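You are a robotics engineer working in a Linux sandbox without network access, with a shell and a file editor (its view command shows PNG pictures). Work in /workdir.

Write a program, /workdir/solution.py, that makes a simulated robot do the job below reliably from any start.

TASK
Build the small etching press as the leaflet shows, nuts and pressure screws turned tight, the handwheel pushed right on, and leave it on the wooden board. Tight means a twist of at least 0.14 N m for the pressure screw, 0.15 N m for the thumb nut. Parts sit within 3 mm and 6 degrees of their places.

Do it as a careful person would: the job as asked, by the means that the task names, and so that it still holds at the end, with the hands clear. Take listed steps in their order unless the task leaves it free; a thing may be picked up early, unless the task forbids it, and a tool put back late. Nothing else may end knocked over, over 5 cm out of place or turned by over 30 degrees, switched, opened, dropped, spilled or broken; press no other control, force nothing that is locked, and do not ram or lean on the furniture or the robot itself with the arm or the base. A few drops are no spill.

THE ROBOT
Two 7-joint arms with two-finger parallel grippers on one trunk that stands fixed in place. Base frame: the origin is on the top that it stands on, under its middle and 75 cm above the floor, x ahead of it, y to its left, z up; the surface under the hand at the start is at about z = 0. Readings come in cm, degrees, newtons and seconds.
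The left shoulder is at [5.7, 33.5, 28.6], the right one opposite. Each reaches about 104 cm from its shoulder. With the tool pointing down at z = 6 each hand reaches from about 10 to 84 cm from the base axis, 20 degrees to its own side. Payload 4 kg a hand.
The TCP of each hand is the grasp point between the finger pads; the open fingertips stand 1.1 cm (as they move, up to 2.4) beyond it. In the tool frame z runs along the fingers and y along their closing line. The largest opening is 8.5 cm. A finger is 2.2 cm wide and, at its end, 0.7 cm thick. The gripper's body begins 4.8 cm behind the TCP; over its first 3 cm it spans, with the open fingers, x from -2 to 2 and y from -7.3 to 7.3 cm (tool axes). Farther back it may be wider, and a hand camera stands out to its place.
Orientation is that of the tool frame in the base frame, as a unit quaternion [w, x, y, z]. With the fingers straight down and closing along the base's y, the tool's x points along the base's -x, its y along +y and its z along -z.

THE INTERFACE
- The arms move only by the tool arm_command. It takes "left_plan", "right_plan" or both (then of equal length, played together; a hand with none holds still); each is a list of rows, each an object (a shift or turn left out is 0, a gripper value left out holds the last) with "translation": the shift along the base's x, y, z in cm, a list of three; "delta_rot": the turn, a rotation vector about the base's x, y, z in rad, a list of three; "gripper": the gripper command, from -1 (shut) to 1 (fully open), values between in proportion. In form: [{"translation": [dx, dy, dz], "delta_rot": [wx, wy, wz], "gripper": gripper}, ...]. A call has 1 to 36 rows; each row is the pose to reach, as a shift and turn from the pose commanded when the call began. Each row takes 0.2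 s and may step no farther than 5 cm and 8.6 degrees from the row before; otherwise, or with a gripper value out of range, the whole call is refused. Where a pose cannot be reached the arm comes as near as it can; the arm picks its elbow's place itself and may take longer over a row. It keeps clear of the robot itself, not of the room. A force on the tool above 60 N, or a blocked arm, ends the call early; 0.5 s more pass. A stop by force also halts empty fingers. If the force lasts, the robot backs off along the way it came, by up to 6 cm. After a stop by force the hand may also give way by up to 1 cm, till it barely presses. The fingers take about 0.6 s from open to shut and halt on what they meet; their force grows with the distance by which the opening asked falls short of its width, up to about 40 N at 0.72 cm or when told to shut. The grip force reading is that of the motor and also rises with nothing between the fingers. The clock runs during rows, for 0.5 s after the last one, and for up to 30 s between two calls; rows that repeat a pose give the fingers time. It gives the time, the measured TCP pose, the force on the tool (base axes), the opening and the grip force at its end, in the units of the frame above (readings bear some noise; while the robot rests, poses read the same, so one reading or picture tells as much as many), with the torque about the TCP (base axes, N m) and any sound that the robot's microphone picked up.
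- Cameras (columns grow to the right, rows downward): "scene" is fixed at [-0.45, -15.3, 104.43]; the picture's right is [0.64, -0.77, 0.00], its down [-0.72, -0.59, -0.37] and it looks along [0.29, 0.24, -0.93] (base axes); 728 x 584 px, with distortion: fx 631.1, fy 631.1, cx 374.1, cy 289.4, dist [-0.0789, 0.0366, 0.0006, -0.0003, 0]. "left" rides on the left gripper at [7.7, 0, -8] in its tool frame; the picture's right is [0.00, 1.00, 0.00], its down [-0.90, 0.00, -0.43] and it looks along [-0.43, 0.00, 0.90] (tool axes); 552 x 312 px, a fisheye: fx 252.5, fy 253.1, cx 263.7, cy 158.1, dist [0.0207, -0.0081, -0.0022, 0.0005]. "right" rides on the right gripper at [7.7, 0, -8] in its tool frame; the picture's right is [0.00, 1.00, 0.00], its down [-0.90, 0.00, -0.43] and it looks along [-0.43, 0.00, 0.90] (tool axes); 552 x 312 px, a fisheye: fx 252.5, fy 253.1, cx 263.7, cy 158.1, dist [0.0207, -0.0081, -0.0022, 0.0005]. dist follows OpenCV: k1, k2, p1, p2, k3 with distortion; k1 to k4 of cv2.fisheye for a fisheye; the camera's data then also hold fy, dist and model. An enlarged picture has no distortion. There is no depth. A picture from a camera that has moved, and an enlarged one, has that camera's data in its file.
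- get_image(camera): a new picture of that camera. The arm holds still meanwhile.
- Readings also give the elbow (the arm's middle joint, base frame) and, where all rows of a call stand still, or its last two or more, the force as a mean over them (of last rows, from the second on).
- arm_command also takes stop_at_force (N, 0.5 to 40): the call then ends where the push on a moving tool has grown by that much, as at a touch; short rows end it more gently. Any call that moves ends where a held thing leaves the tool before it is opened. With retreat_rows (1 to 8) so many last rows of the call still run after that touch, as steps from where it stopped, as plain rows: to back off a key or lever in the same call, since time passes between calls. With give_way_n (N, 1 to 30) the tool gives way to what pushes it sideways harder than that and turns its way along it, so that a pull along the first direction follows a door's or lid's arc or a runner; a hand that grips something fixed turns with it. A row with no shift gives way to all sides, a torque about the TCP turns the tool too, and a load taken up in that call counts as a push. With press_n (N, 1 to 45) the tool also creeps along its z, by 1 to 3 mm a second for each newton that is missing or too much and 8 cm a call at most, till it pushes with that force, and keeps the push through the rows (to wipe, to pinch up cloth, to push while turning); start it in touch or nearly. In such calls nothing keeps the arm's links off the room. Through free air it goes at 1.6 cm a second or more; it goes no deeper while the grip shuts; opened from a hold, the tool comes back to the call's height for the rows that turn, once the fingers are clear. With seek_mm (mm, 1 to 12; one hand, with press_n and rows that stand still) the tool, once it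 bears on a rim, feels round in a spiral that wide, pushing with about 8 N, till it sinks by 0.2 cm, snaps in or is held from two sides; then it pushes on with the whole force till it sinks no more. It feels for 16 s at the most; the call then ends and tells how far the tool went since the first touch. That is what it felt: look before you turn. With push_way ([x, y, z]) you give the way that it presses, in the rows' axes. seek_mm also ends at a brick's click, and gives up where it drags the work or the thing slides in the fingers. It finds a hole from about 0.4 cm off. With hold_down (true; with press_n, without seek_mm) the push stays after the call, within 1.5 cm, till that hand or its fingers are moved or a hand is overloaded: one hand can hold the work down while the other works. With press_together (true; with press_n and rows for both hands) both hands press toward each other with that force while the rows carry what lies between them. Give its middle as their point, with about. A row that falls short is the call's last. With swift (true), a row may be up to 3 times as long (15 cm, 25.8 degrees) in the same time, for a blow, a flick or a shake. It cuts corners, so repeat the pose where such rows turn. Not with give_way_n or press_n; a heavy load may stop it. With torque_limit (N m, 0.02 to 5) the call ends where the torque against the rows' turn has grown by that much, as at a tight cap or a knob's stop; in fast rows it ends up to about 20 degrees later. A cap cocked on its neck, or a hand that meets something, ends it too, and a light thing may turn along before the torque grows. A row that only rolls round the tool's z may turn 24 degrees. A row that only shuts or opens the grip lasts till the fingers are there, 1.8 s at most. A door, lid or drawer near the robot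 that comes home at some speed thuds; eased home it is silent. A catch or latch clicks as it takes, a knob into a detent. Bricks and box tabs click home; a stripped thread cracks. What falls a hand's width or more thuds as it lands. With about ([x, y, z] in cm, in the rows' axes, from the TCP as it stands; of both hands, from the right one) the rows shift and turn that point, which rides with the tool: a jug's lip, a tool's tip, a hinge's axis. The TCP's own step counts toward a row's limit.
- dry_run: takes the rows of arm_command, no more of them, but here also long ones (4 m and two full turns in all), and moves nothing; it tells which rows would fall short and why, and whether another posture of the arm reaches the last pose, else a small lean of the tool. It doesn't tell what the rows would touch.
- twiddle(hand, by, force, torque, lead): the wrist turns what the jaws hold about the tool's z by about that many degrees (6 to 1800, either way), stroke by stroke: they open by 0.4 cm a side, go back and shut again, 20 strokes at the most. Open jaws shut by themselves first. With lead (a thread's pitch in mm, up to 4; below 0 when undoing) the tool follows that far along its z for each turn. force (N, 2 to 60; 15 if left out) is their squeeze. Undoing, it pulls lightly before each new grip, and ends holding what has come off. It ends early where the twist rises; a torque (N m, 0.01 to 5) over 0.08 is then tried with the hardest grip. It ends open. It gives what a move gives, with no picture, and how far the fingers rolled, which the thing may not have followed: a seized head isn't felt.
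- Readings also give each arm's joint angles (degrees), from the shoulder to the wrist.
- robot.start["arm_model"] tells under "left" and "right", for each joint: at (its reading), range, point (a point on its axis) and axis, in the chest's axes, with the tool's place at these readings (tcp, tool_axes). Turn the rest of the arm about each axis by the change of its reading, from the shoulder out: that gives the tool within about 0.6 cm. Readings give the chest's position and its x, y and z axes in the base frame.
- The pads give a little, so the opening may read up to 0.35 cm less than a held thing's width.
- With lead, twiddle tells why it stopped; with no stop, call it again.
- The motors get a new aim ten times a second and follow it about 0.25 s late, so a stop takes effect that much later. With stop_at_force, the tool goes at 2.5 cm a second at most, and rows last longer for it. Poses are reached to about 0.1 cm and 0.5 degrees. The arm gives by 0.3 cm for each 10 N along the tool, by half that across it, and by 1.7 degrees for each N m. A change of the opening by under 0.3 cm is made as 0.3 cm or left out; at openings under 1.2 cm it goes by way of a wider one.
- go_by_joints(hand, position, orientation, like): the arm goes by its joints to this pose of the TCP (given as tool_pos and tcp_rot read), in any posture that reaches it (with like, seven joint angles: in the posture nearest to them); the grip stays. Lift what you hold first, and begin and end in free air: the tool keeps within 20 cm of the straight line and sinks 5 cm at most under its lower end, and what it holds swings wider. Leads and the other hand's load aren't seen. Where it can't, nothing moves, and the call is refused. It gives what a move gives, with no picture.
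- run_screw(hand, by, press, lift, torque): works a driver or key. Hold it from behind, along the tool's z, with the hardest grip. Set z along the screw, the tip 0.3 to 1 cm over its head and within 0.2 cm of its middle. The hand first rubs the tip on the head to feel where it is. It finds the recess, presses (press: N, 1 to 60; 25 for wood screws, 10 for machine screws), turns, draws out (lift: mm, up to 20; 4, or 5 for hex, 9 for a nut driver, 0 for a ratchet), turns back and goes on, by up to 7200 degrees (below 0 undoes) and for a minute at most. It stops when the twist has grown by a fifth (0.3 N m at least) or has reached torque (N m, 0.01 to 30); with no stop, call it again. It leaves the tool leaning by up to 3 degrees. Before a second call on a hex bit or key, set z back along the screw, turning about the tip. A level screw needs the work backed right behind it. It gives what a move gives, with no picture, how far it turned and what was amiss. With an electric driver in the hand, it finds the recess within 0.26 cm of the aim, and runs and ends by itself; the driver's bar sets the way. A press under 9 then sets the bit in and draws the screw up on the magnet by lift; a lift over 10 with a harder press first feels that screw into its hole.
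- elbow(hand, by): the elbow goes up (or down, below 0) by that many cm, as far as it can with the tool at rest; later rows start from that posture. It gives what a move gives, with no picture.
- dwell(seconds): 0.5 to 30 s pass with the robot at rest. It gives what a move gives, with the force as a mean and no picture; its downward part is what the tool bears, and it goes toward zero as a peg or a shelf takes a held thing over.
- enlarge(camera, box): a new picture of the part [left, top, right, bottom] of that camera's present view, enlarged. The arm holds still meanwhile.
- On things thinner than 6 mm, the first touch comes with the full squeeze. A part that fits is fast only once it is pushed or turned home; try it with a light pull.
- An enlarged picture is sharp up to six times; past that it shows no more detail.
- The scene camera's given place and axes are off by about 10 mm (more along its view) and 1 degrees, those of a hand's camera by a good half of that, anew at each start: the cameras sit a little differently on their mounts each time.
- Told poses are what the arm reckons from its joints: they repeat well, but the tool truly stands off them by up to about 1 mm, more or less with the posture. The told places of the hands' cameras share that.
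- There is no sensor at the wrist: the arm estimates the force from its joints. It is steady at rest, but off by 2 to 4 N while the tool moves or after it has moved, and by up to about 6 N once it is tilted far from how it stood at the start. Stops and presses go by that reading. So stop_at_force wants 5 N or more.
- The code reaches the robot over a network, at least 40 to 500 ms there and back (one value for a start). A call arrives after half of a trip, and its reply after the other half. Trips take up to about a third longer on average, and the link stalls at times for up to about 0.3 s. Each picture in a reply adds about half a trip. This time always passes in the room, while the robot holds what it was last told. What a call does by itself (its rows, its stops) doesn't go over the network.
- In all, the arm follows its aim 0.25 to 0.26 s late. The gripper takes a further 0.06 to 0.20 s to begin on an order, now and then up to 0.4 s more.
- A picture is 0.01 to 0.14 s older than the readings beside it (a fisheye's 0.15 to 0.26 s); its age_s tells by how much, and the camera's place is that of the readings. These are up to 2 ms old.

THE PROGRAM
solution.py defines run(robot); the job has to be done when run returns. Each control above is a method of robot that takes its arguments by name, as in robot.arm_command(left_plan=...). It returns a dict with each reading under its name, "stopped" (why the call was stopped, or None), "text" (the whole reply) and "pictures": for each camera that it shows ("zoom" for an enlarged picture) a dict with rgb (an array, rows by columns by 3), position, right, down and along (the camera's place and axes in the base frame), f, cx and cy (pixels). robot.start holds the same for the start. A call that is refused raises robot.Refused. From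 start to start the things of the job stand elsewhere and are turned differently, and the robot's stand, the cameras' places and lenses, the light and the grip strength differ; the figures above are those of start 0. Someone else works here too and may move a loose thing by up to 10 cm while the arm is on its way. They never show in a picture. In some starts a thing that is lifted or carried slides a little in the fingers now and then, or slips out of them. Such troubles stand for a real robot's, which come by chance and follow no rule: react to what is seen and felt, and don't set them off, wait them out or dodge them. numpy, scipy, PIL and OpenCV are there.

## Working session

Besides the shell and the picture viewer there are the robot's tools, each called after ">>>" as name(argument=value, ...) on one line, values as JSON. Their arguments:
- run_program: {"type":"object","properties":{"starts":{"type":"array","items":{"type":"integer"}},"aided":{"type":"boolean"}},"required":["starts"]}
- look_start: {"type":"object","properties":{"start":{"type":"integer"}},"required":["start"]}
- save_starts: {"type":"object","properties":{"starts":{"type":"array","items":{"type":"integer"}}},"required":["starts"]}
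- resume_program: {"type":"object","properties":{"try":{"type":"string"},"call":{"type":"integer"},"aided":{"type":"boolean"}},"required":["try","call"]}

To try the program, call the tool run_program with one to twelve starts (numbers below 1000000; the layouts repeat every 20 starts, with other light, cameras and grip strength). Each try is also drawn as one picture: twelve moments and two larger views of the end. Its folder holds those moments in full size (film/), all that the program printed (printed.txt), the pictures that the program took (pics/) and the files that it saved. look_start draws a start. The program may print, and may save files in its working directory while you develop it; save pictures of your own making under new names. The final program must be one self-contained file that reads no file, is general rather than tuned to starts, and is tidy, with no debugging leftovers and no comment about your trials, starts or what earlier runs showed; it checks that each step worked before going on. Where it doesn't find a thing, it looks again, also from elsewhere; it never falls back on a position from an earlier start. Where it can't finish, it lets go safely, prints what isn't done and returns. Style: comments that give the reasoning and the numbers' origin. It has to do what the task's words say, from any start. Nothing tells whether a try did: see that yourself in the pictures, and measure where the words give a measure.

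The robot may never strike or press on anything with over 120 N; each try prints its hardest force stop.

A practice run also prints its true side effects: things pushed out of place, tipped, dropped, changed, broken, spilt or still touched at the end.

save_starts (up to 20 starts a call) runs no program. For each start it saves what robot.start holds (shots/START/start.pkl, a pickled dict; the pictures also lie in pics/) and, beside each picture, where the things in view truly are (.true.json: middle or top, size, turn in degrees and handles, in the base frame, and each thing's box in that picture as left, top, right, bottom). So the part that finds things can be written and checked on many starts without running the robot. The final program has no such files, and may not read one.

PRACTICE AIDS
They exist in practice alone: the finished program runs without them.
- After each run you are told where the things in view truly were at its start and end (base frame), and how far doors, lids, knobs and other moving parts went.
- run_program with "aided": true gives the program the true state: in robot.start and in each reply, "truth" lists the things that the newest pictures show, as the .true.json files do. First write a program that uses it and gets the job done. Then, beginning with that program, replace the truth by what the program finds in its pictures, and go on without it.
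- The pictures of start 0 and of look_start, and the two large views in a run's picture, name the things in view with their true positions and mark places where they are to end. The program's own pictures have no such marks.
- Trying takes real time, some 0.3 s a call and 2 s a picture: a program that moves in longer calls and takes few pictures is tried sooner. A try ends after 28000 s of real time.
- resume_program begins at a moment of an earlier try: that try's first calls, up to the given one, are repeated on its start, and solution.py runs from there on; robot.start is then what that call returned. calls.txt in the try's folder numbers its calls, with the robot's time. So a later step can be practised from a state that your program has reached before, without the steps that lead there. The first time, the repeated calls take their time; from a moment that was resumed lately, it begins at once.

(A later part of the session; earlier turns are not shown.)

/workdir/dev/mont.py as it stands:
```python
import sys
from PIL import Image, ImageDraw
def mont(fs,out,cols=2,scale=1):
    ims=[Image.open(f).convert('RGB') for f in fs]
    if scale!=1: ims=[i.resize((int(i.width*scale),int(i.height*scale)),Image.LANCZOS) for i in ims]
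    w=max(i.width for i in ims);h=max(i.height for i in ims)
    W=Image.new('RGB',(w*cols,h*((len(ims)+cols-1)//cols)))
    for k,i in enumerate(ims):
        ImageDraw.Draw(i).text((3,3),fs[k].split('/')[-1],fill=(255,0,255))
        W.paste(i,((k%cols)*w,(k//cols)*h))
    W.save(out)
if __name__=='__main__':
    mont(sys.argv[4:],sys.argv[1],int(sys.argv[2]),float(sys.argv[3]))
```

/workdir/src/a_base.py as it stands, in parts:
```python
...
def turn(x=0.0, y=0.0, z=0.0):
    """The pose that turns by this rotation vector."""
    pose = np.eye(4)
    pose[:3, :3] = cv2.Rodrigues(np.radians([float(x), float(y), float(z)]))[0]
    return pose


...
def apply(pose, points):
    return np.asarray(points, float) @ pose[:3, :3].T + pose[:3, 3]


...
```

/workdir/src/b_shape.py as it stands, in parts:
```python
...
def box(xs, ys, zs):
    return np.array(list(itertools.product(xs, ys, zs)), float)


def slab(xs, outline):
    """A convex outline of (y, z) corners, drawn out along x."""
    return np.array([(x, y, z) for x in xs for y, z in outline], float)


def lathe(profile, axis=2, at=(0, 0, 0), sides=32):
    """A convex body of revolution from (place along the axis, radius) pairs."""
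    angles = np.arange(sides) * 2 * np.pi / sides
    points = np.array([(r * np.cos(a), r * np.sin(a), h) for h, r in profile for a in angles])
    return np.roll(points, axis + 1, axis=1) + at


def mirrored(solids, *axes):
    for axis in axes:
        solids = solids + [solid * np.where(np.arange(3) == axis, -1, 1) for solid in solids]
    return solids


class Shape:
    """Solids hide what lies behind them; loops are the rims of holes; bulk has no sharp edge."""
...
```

```bash
cd /workdir && cat dev/fit_parts2.py | head -40; cat dev/fit_parts3.py | head -40; python3 dev/mont.py /tmp/a.png 3 0.9 runs/003_start0/hw0_zoom.png runs/003_start0/hw1_zoom.png runs/003_start0/lb1_zoom.png runs/003_start0/nut1_zoom.png runs/003_start0/sc1_zoom.png runs/004_start0/p0.png
```

```text
exec(open('/workdir/dev/fit_parts.py').read().split("if __name__")[0])
w=sys.argv[1]
def backp(name,uv,z,C=CR):
    v=load(f'/workdir/runs/003_start0/{name}.pkl'); T=nudged(v['T'],C); r=T[:3,:3]@np.r_[(np.array(uv)-v['c'])/v['f'],1]
    return T[:3,3]+r*(z-T[2,3])/r[2]
if w=='nut':
    c=backp('nut1',(208,430),2.2); print(c)
    def b(p): return [apply(turn(z=p['ph']),lathe([(-p['h'],p['R']),(p['h'],p['R'])],sides=12))],[ring(p['r'],2,(0,0,p['h']))],[]
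    run(b,dict(R=1.05,h=.65,r=.31,ph=0),[],[(f'nut{n}',shift(c[0],c[1],1.55)) for n in range(3)],'/tmp/a.png',reaches=(30,20,15,8,5,3,3),S0=dict(ph=10))
if w=='hw':
    def b(p):
        T=turn(x=p['ph'])
        return [lathe([(-p['h0'],p['hr']),(p['h0'],p['hr'])],0)],[apply(T,ring(p['hx'],0,(-p['h0'],0,0),6)),ring(p['R'],0,(-p['t0'],0,0),48),ring(p['R'],0,(p['t1'],0,0),48),ring(p['ri'],0,(-p['t0'],0,0),48)],[]
    run(b,dict(h0=.9,hr=1.0,hx=.53,R=4,t0=.6,t1=.6,ri=3.1,ph=0),['h0'],[(f'hw{n}',shift(23.84,-20.9,4.9)) for n in range(3)],'/tmp/a.png',reaches=(15,8,5,3,3),S0=dict(ph=10))
if w=='bed':
    def b(p): return [box((-p['w'],p['w']),(-p['L'],p['L']),(0,p['t']))]+mirrored([box((-p['hw'],p['hw']),(p['h0'],p['h1']),(p['t'],p['H']))],1),[],[]
    run(b,dict(w=4.9,L=9,t=.6,hw=2.5,h0=7.8,h1=8.9,H=2.2),['w','L'],[(f'bed{n}',shift(41.3,34.6,2.1)) for n in range(4)],'/tmp/a.png',C=[0]*6,csig=.6,reaches=(30,25,15,15,8,5,3,3))
exec(open('/workdir/dev/fit_parts.py').read().split("if __name__")[0])
MOUNT=shift(7.7,0,-8)@turn(y=-25.6)@turn(z=90)
_load=load
def load(p):
    v=_load(p); r=pickle.load(open(p,'rb'))
    tool=r['tool'] if 'tool' in r else np.block([[r['pose'][1],r['pose'][0][:,None]],[np.array([[0,0,0,1]])]])
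    v['T']=tool@MOUNT; v['tool']=tool; return v
CL=[0.176,0.116,1.085,0.285,0.462,-0.698]; CR=[0.29,-0.653,-0.795,0.05,-0.232,-0.198]
w=sys.argv[1]; D4='/workdir/runs/004_start0/'
if w=='bed':
    def b(p): return [box((-p['w'],p['w']),(-p['L'],p['L']),(0,p['t']))]+mirrored([box((-p['hw'],p['hw']),(p['h0'],p['h1']),(p['t'],p['H']))],1),[],[]
    run(b,dict(w=4.9,L=9,t=.4,hw=2.5,h0=7.7,h1=8.9,H=2.2),[],[(n,shift(41.34,34.57,2.1)) for n in [D4+'p0.pkl',D4+'p1.pkl','bed0','bed1','bed3','bed2']],'/tmp/a.png',C=CL,reaches=(10,8,5,3,3))
def rb(p): return [lathe([(-p['l'],p['R']-p['c']),(-p['l']+p['c'],p['R']),(p['l']-p['c'],p['R']),(p['l'],p['R']-p['c'])],0,sides=48),lathe([(-p['j'],p['r']),(p['j'],p['r'])],0)],[],[]
if w=='lr': run(rb,dict(l=4.6,R=1.4,c=.08,j=6.4,r=.5),['c'],[(n,shift(26.84,33.07,3)) for n in [D4+'p2.pkl',D4+'p3.pkl','lr0']],'/tmp/a.png',C=CL,reaches=(10,8,5,3,3))
if w=='gr': run(rb,dict(l=4.6,R=.8,c=.08,j=6.,r=.3),['c'],[(n,shift(26.84,40.07,2.4)) for n in [D4+'p4.pkl',D4+'p5.pkl','gr0']],'/tmp/a.png',C=CL,reaches=(10,8,5,3,3))
if w=='ur':
    def b(p): return [lathe([(p['l0'],p['R']-p['c']),(p['l0']+p['c'],p['R']),(p['l1']-p['c'],p['R']),(p['l1'],p['R']-p['c'])],0,sides=48),lathe([(p['j0'],p['r']),(p['j1'],p['r'])],0),apply(turn(x=p['ph']),lathe([(p['e'],p['tr']),(p['e']+p['tl'],p['hr']),(p['j0'],p['hr'])],0,sides=6))],[],[]
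    run(b,dict(l0=-4.6,l1=4.6,R=1.8,c=.1,j0=-6.8,j1=6.8,r=.5,ph=0,e=-9.2,tr=.33,tl=.4,hr=.5),['c'],[(f'{k}{n}',shift(28.85,-10.87,3.4)) for k in('ur','ue') for n in range(3)],'/tmp/a.png',C=CR,S0=dict(ph=20),reaches=(10,8,5,3,3))
if w=='pad':
    for o in(8.5,5,3,0):
        n=D4+f'fing{o}.pkl'; v=load(n); op=pickle.load(open(n,'rb'))['opening']; tip=1.1+math.sqrt(5.75**2-(op/2-.55)**2)-4.4
        def b(p):
            s=np.array([(x*sx,y,z) for sx in(-1,1) for x,z in((p['w'],p['tip']-p['L']),(p['w'],p['tip']-.45),(p['w']-.13,p['tip']-.13),(p['w']-.45,p['tip'])) for y in(p['y0'],p['y1'])])
            return [q+(p['dx'],p['dy'],0) for q in mirrored([s],1)],[],[]
        print(op,tip); run(b,dict(w=1.1,tip=tip,L=3.75,y0=op/2+.1,y1=op/2+.7,dx=0,dy=0),['w'],[(n,v['tool'])],f'/tmp/pad{o}.png',C=CL,reaches=(8,5,3,3))
```

View /tmp/a.png

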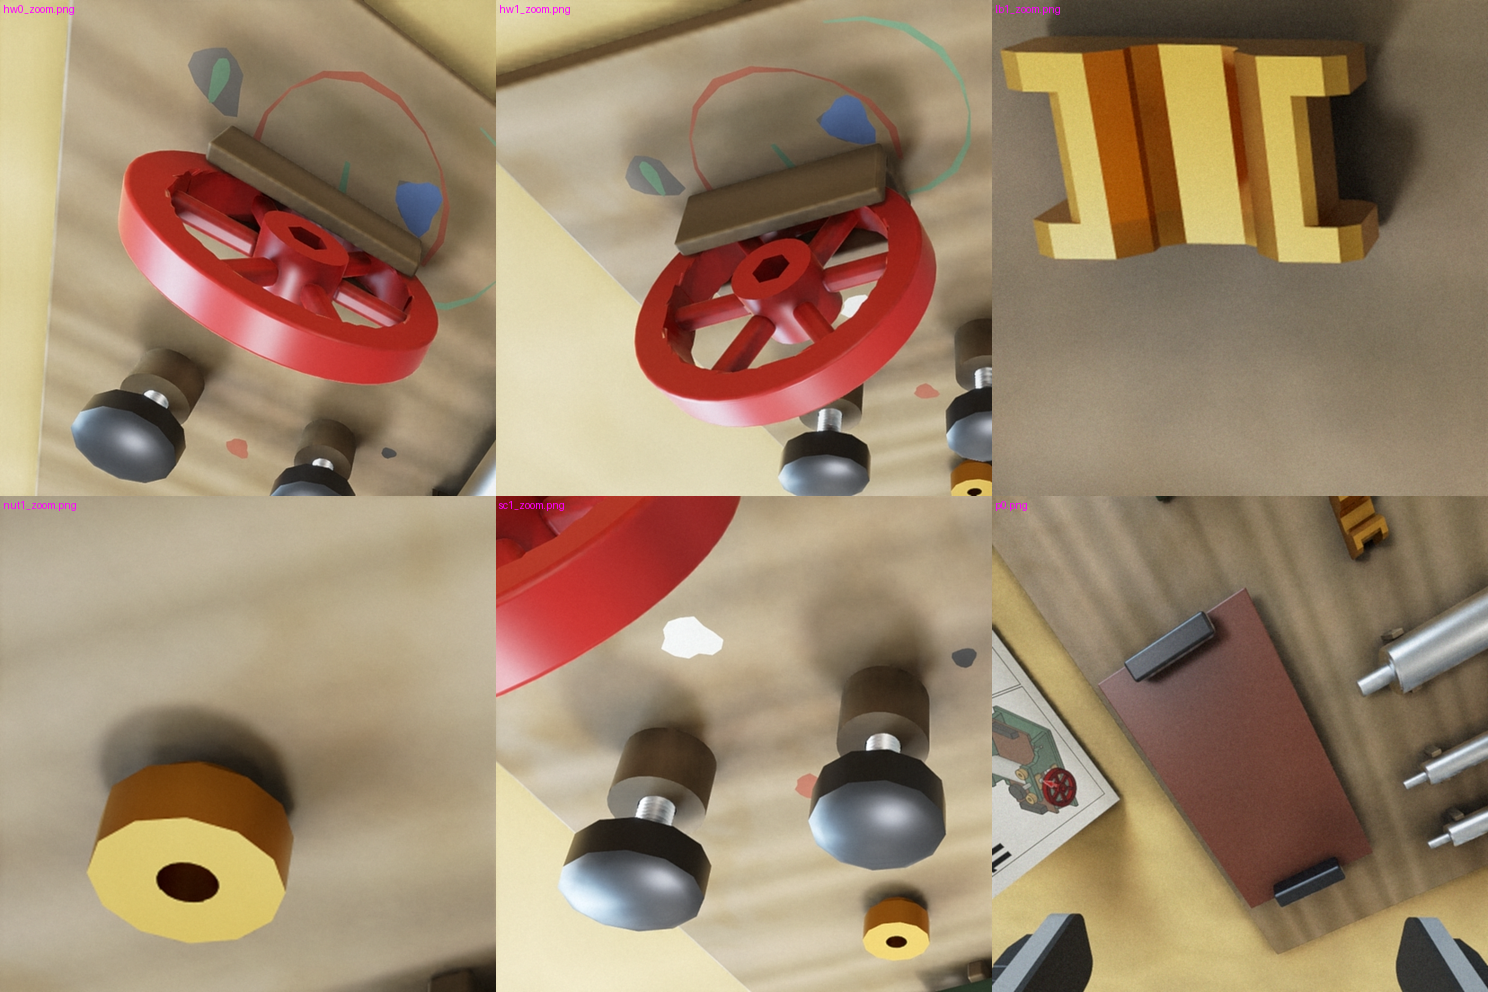

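```bash
cd /workdir && cat > src/c_kit.py <<'EOF'
# ----------------------------------------------------------------------------------------------
# The kit, measured in enlarged pictures. Each part has the axes that it has in the built press:
# x along the rollers, y along the bed, z up
# ----------------------------------------------------------------------------------------------

BOARD = 0.9  # the board's top over the table


def rim(radius, at, axis=2, sides=24):
    return lathe([(0, radius)], axis, at, sides)


def frame_shape():
    """A base with two cheeks; each has a slot for the blocks, two notches and two studs."""
    cheek = [slab((5.0, 6.0), outline) for outline in (
        [(0, .8), (1.22, .8), (1.22, 1.4), (0, 1.4)],
        [(1.22, .8), (3.6, .8), (3.6, 7.8), (1.42, 7.8), (1.22, 7.5)],
        [(3.6, .8), (4.6, .8), (4.6, 4.6), (3.6, 5.8)],
        [(4.6, .8), (5.87, .8), (5.87, 4.1), (5.6, 4.6), (4.6, 4.6)],
        [(5.87, .8), (6.53, .8), (6.53, 2.9), (5.87, 2.9)],
        [(6.53, .8), (8.4, .8), (7.6, 4.6), (6.8, 4.6), (6.53, 4.1)])]
    stud = lathe([(7.8, .3), (9.55, .3), (9.7, .2)], at=(5.5, 2.7, 0), sides=16)
    return Shape(mirrored(cheek + [stud], 0, 1), bulk=[box((-6.6, 6.6), (-9, 9), (0, .8))])


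def block_shape():
    """About its middle, with the seat for the journal upward; the flanges straddle the cheek."""
    web = [slab((-.825, .825), outline) for outline in (
        [(0, -.8), (.29, -.8), (.29, -.1), (0, -.1)],
        [(.29, -.8), (.513, -.8), (.513, .11), (.29, -.1)],
        [(.513, -.8), (1.08, -.8), (1.2, -.6), (1.2, .6), (1.08, .8), (.79, .8), (.513, .4)])]
    flange = slab((.525, .825), [(.95, -.8), (1.4, -.8), (1.6, -.6), (1.6, .6), (1.4, .8), (.95, .8)])
    return Shape(mirrored(mirrored(web, 1) + mirrored([flange], 0, 1)), step=0.06)


def roller_shape(radius, journal, reach, *more):
    barrel = lathe([(-4.6, radius - .09), (-4.51, radius), (4.51, radius), (4.6, radius - .09)], 0)
    return Shape([barrel, lathe([(-reach, journal), (reach, journal)], 0, sides=24), *more], step=0.1)


def wheel_shape():
    """A rim in 36 pieces, six spokes and a hub with a hexagonal hole."""
    piece = [(x, r * math.cos(a), r * math.sin(a)) for x in (-.6, .6) for r in (3.1, 4.0)
             for a in np.radians([0, 10])]
    spoke = lathe([(1.0, .3), (3.2, .3)], 1, sides=12)
    return Shape([lathe([(-.9, 1.1), (.9, 1.1)], 0, sides=24)]
                 + [apply(turn(x=a), piece) for a in range(0, 360, 10)]
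                 + [apply(turn(x=a), spoke) for a in range(0, 360, 60)],
                 loops=[rim(.52, (x, 0, 0), 0, 6) for x in (-.9, .9)], step=0.12)


FRAME = frame_shape()
BLOCK = block_shape()
LOWER_ROLLER = roller_shape(1.4, .5, 6.4)
GUIDE_ROLLER = roller_shape(.8, .3, 6.0)
UPPER_ROLLER = roller_shape(1.8, .5, 6.8, lathe([(-9.2, .326), (-8.8, .5), (-6.8, .5)], 0, sides=6))
BED = Shape([box((-4.9, 4.9), (-9, 9), (0, .5))] + mirrored([box((-2.5, 2.5), (7.85, 8.95), (.5, 2.2))], 1))
BRIDGE = Shape([box((-.9, .9), (-3.7, 3.7), (-.4, .4))],
               loops=[rim(r, (0, y, z)) for r, y in ((.356, -2.7), (.437, 0), (.356, 2.7))
                      for z in (-.4, .4)], step=0.08)
NUT = Shape([lathe([(.4, 1.05), (1.3, 1.05)], sides=12), lathe([(0, .7), (.4, .7)], sides=24)],
            loops=[rim(.33, (0, 0, z)) for z in (0, 1.3)], step=0.06)
SCREW = Shape([lathe([(0, .4), (3.53, .4)], sides=24), lathe([(3.53, 1.5), (4.52, 1.5)], sides=12)],
              bulk=[lathe([(4.52, 1.3), (4.7, .5)], sides=12)], step=0.08)
WHEEL = wheel_shape()
EOF
python3 - <<'EOF'
import time
t=time.time()
for f in 'a_base b_shape c_kit'.split(): exec(open(f'/workdir/src/{f}.py').read())
print(time.time()-t)
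for n in 'FRAME BLOCK LOWER_ROLLER GUIDE_ROLLER UPPER_ROLLER BED BRIDGE NUT SCREW WHEEL'.split():
    s=eval(n); print(n,len(s.points),s.real.sum(),len(s.planes))
EOF
cat dev/dimfit.py | head -80; ls shots/0/pics; cat runs/004_start0/printed.txt | tail -30
```

```text
1.2268166542053223
FRAME 4940 3124 298
BLOCK 2088 1024 74
LOWER_ROLLER 6448 4240 124
GUIDE_ROLLER 6064 3856 124
UPPER_ROLLER 6926 4718 138
BED 1160 1160 18
BRIDGE 640 640 6
NUT 756 756 40
SCREW 1488 1488 54
WHEEL 5274 2418 326
import pickle,sys
exec(open('/workdir/src/a_base.py').read()); exec(open('/workdir/src/b_shape.py').read())
from PIL import Image
def load(path):
    r=pickle.load(open(path,'rb')); p=r['pictures']['zoom']
    T=np.eye(4); T[:3,:3]=np.array([p['right'],p['down'],p['along']]).T; T[:3,3]=p['position']
    u,_,vt=np.linalg.svd(T[:3,:3]); T[:3,:3]=u@vt
    return dict(T=T,f=p['f'],c=np.array([p['cx'],p['cy']]),img=cv2.GaussianBlur(p['rgb'].astype(np.float32),(0,0),0.8),rgb=p['rgb'],name=path,hand=r.get('hand'))
def proj(v,P): return v['c']+v['f']*P[:,:2]/P[:,2:]
def offsets(v,uv,t,reach):
    n=np.c_[-t[:,1],t[:,0]]; s=np.arange(-reach-2,reach+2.01,0.5)
    prof=0
    for k in(-2,0,2):
        q=(uv+k*t)[:,None]+s[None,:,None]*n[:,None]
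        prof=prof+cv2.remap(v['img'],q.astype(np.float32),None,cv2.INTER_LINEAR,borderMode=cv2.BORDER_REPLICATE)/3
    g=np.linalg.norm(prof[:,2:]-prof[:,:-2],axis=2); s=s[1:-1]
    pk=(g[:,1:-1]>=g[:,2:])&(g[:,1:-1]>g[:,:-2])
    val=pk*np.minimum(g[:,1:-1],12+0.1*g[:,1:-1])*np.exp(-(s[1:-1]/reach)**2)
    k=val.argmax(1)+1; i=np.arange(len(k))
    a,b,c=g[i,k-1],g[i,k],g[i,k+1]
    d=s[k]+0.5*0.5*(a-c)/np.minimum(a-2*b+c,-1e-6)
    w=np.clip((b-2.5)/6,0,1)*(val.max(1)>0)
    return n,np.where(w>0,d,0),w
def fit(build,names,x0,sig,views,place,reaches=(12,8,5,3,2,2),step=0.12):
    # build(dict)->(solids,loops,bulk); place(dict,view)->model-in-camera
    x=np.array(x0,float); D=lambda x:dict(zip(names,x))
    for reach in reaches:
        sh=Shape(*build(D(x)),step=step); obs=[]
        for v in views:
            T=place(D(x),v); idx=sh.seen_from(inv(T)[:3,3])
            uv=proj(v,apply(T,sh.points[idx])); t=proj(v,apply(T,sh.points[idx]+.01*sh.ways[idx]))-uv
            L=np.linalg.norm(t,axis=1); t/=L[:,None]+1e-9
            h,w_=v['img'].shape[:2]; ok=(uv>4).all(1)&(uv<[w_-4,h-4]).all(1)&(L>0.002*v['f']/norm(T[:3,3]))
            idx,uv,t=idx[ok],uv[ok],t[ok]
            if len(idx)==0: continue
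            n,d,w=offsets(v,uv,t,reach); obs.append((v,idx,uv,n,d,w))
        def res(x):
            s,l,b=build(D(x)); C=np.vstack([*s,*l,*b]); a,b=C[sh.ends.T]; P=a+(b-a)*sh.parts[:,None]
            return np.concatenate([((proj(v,apply(place(D(x),v),P[idx]))-uv)*n).sum(1)-d for v,idx,uv,n,d,w in obs])
        W=np.concatenate([o[5] for o in obs]); r=res(x)
        J=np.array([(res(x+1e-4*e)-r)/1e-4 for e in np.eye(len(x))]).T; dx=np.zeros(len(x))
        for it in range(8):
            w=W/(1+((r+J@dx)/(reach/4))**2)/4
            H=J.T@(J*w[:,None])+np.diag(1/np.array(sig)**2)
            dx=-np.linalg.solve(H,J.T@(w*r)+(x-x0)/np.array(sig)**2)
        x=x+dx
    r=res(x); print('n',len(r),'good',np.mean((abs(r)<1)&(W>0)).round(2),'med',np.median(abs(r[W>.5])).round(2))
    sd=np.sqrt(np.diag(np.linalg.inv(H)))
    return D(x),D(sd),sh
def draw(v,sh,T,scale=1):
    im=cv2.resize(v['rgb'],None,fx=scale,fy=scale,interpolation=cv2.INTER_CUBIC).copy()
    idx=sh.seen_from(inv(T)[:3,3]); uv=(proj(v,apply(T,sh.points[idx]))+.5)*scale-.5
    for u in uv:
        if abs(u).max()<5000: cv2.circle(im,(int(u[0]*16),int(u[1]*16)),12,(255,0,255),-1,cv2.LINE_AA,4)
    return im
def sheet(ims,out,cols=3):
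    h=max(i.shape[0] for i in ims);w=max(i.shape[1] for i in ims)
    W=np.zeros((h*((len(ims)+cols-1)//cols),w*cols,3),np.uint8)
    for k,i in enumerate(ims): W[(k//cols)*h:(k//cols)*h+i.shape[0],(k%cols)*w:(k%cols)*w+i.shape[1]]=i
    Image.fromarray(W).save(out)
000_left.json
000_left.png
000_left.true.json
000_right.json
000_right.png
000_right.true.json
000_scene.json
000_scene.png
000_scene.true.json
pose 70.3 [32.93 20.   15.98] [-0.23  0.11  0.11] [-16.2  18.5 -51.2 124.   20.   45.8 132.2] [ 1.3 -0.8  0.7] 8.51 None
hand_s 1807.5 666.3 550.6 (581, 728, 3) mount [ 47.576 -13.531 -74.566] [  2.93  32.09 167.23]
see 79.3 [33.22 -7.15 20.54] [ 22.   -37.68  51.54] [-40.   32.4 -93.  145.  111.7  22.8  88.8] [-1.7  0.1  0. ] 8.51 None
hand0 374.1 4.4 101.0 (552, 552, 3) mount [ 7.702 -0.043 -7.973] [-20.05 -19.91  88.28]
hand1 374.1 4.4 101.0 (552, 552, 3) mount [ 7.69  -0.037 -7.975] [-20.04 -19.91  88.29]
hand2 374.1 4.4 101.0 (552, 552, 3) mount [ 7.696 -0.038 -7.967] [-20.05 -19.9   88.3 ]
w 97.3 [ 27.93 -21.05  18.01] [ -38.66    0.18 -175.68] [-13.1  26.5 -43.  113.3   5.8  68.9 -33.3] [ 1.8  0.  -0.7] 8.51 None
wheelback 781.1 285.8 426.8 (552, 552, 3) mount [ 7.736  0.026 -7.952] [-19.93 -19.88  88.29]
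time_s: 102.0
left_tool_pos: [32.99, 20.02, 15.94]
left_tcp_rot: [0.001, -0.003, 1.0, -0.002]
left_force: [0.0, 0.1, 0.4]
left_moment: [-0.04, 0.12, -0.05]
left_opening: 2.03
left_grasp_force: 0.0
left_joint angles: [-16.1, 18.4, -51.0, 124.2, 19.9, 45.5, 132.2]
left_elbow: [18.11, 37.31, 68.71]
right_tool_pos: [32.0, -10.0, 24.99]
right_tcp_rot: [0.002, 0.767, 0.642, 0.002]
right_force: [0.4, -0.3, -0.4]
right_moment: [0.02, -0.02, -0.11]
right_opening: 8.51
right_grasp_force: 0.0
right_joint angles: [39.2, 9.1, -2.6, 107.8, 0.7, 63.0, 37.7]
right_elbow: [11.5, -29.21, 70.1]
chest position: [-0.01, -0.01, 28.58]
chest axes: [[1.0, 0.0, 0.0], [0.0, 1.0, 0.0], [0.0, 0.0, 1.0]]
after 106.3 [ 31.97 -10.03  14.99] [ -0.13   0.39 -99.65] [ 38.5  18.   -3.2 118.1   1.   44.   38. ] [ 0.5 -0.4  1.4] 8.51 None
after 109.8 [31.98 10.02 28.05] [  -0.13   -0.26 -100.14] [56.1 28.  -4.5 74.5  2.3 77.7 19.2] [ 0.  -0.7  0.9] 8.51 None
after 112.9 [ 32.06 -10.09  24.95] [   0.13    0.   -100.23] [ 38.9   9.1  -2.6 107.8   0.4  63.   38.2] [-0.1 -1.2  0.1] 8.51 None
```

```bash
cd /workdir && grep -A1 -E "^\(|^m0|^dwell|^cal " runs/004_start0/printed.txt | cut -c1-200 | grep -v mount | head -60; head -c 1500 runs/004_start0/calls.txt
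```

```text
cal 7.5 [31.95 11.06 23.98] [0. 0. 0.] [ -5.4  16.1 -56.1 108.8  15.   62.8 123.3] [ 2.8  0.2 -0.1] 8.51 None
cal 10.4 [34.77 14.09 19.95] [-0.    0.12 59.84] [  1.6  16.8 -39.  112.9  12.7  54.7  73.4] [-0.8 -1.5  1.3] 8.51 None
cal 13.2 [28.77 11.1  24.04] [ -0.14  -0.42 120.25] [ 15.1   7.8 -32.2 112.8   5.1  60.8  10.1] [ 0.9 -0.8 -0.6] 8.51 None
cal 16.0 [31.78  8.14 20.99] [ -0.18   0.36 179.88] [ 25.9  14.8 -21.9 110.1   6.5  56.1 -50.6] [1.4 0.4 0.2] 8.51 None
cal 18.9 [34.84 13.1  23.07] [  -0.14   -0.42 -119.9 ] [ 26.3  11.1  -9.2 109.4   1.7  59.4 -96.3] [ 0.7 -1.1  0.1] 8.51 None
m0 24.3 [31.79 11.07 19.99] [-0.38 -0.25 90.16] [  9.7  15.4 -37.5 114.1  11.9  53.9  36.7] [ 2.2 -0.5  1.4] 8.51 None
dwell 25.4 [31.8  11.07 20.  ] [-0.25 -0.25 90.16] [  9.7  15.4 -37.5 114.1  11.8  53.9  36.7] [ 2.2 -0.7  1.5] 8.51 None
dwell 26.4 [31.8  11.07 20.  ] [-0.25 -0.25 90.16] [  9.7  15.4 -37.5 114.1  11.8  53.9  36.7] [ 2.3 -0.6  1.4] 8.51 None
(0.05, 0, 0) 27.4 [31.8  11.07 20.  ] [-0.25 -0.25 90.16] [  9.7  15.4 -37.5 114.1  11.8  53.9  36.7] [ 2.2 -0.6  1.4] 8.51 None
   err [-0.05  0.    0.  ]
(0.05, 0, 0) 28.4 [31.88 11.11 19.98] [-0.25 -0.25 90.16] [  9.5  15.4 -37.5 114.1  11.8  53.9  36.8] [ 1.9 -0.4  0.3] 8.51 None
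   err [ 0.03  0.04 -0.02]
(0.05, 0, 0) 29.3 [31.92 11.05 19.98] [-0.25 -0.25 90.16] [  9.7  15.5 -37.4 113.9  11.9  53.9  36.7] [0.7 0.4 0.2] 8.51 None
   err [-0.01 -0.06  0.  ]
(-0.05, 0, 0) 30.3 [31.88 11.09 19.98] [-0.25 -0.25 90.16] [  9.6  15.4 -37.4 114.1  11.9  53.9  36.7] [0.9 0.5 0.2] 8.51 None
   err [0.01 0.04 0.  ]
(-0.05, 0, 0) 31.3 [31.88 11.09 19.96] [-0.25 -0.25 90.16] [  9.6  15.5 -37.4 114.1  11.9  53.9  36.7] [1.  0.5 0.2] 8.51 None
   err [ 0.05  0.   -0.02]
(-0.05, 0, 0) 32.2 [31.75 11.08 19.95] [-0.25 -0.25 90.16] [  9.7  15.3 -37.5 114.3  11.8  53.8  36.7] [ 1.6  0.6 -0.1] 8.51 None
   err [-0.08 -0.01 -0.01]
(0, 0.1, 0) 33.2 [31.83 11.17 19.95] [-0.25 -0.25 90.16] [  9.5  15.3 -37.5 114.2  11.8  53.8  36.8] [1.6 0.7 1.2] 8.51 None
   err [ 0.08 -0.01  0.  ]
(0, -0.1, 0) 34.2 [31.76 11.07 19.95] [-0.25 -0.25 90.16] [  9.7  15.3 -37.5 114.2  11.8  53.8  36.7] [2.5 0.9 0.9] 8.51 None
   err [-0.07  0.    0.  ]
(0, 0, -3) 35.1 [31.78 11.09 16.91] [-0.25 -0.13 89.84] [ 11.4  18.6 -36.2 117.2  14.7  48.3  34.1] [0.8 0.2 2. ] 8.51 None
   err [ 0.02  0.02 -0.04]
(0, 0, 3) 36.1 [31.79 11.06 19.94] [-0.38 -0.13 89.84] [  9.6  15.4 -37.5 114.2  11.8  53.8  37. ] [ 2.1 -0.8 -0.4] 8.51 None
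   err [ 0.01 -0.03  0.03]
(0, 0, -3) 37.1 [31.77 11.03 16.94] [-0.25 -0.13 90.  ] [ 11.5  18.6 -36.1 117.2  14.7  48.4  34.1] [ 1.1 -0.8  0.8] 8.51 None
   err [-0.02 -0.03  0.  ]
1 0.1 s dry_run
2 0.1 s dry_run
3 3.5 s arm_command
4 5.6 s arm_command
5 5.7 s enlarge
6 6.0 s enlarge
7 7.5 s arm_command
8 7.6 s enlarge
9 10.4 s arm_command
10 10.4 s enlarge
11 13.2 s arm_command
12 13.2 s enlarge
13 16.0 s arm_command
14 16.1 s enlarge
15 18.9 s arm_command
16 18.9 s enlarge
17 24.3 s arm_command
18 25.4 s dwell
19 26.4 s dwell
20 27.4 s arm_command
21 28.4 s arm_command
22 29.3 s arm_command
23 30.3 s arm_command
24 31.3 s arm_command
25 32.2 s arm_command
26 33.2 s arm_command
27 34.2 s arm_command
28 35.1 s arm_command
29 36.1 s arm_command
30 37.1 s arm_command
31 38.8 s arm_command
32 40.2 s arm_command
33 40.2 s enlarge
34 42.2 s arm_command
35 42.3 s enlarge
36 44.1 s arm_command
37 44.1 s enlarge
38 46.0 s arm_command
39 46.0 s enlarge
40 47.8 s arm_command
41 47.9 s enlarge
42 49.9 s arm_command
43 50.0 s enlarge
44 52.8 s arm_command
45 52.8 s enlarge
46 55.7 s arm_command
47 55.7 s enlarge
48 58.9 s arm_command
49 59.0 s enlarge
50 60.6 s arm_command
51 60.7 s enlarge
52 63.3 s arm_command
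53 63.4 s enlarge
54 67.0 s arm_command
55 70.3 s arm_command
56 70.4 s enlarge
57 73.6 s arm_command
58 79.3 s arm_command
59 79.4 s enlarge
60 83.0 s arm_command
61 83.0 s enlarge
62 86.6 s arm_command
63 86.7 s enlarge
64 90.4 s arm_command
65 95.5 s arm_command
66 97.3 s arm_command
67 97.4 s enlarge
68 102.0 s go_by_joints
69 104.7 s arm_command
70 106.3 s arm_command
71 107.2 s arm_command
72 109.8 s arm_command
73 110.7 s arm_command
74 112.9 s arm_c
```

```bash
cd /workdir && python3 dev/mont.py /tmp/a.png 3 0.9 runs/004_start0/hand0.png runs/004_start0/hand1.png runs/004_start0/hand2.png runs/004_start0/wide0.png runs/004_start0/wide1.png runs/004_start0/fing1.6.png
```

```text
(no output)
```

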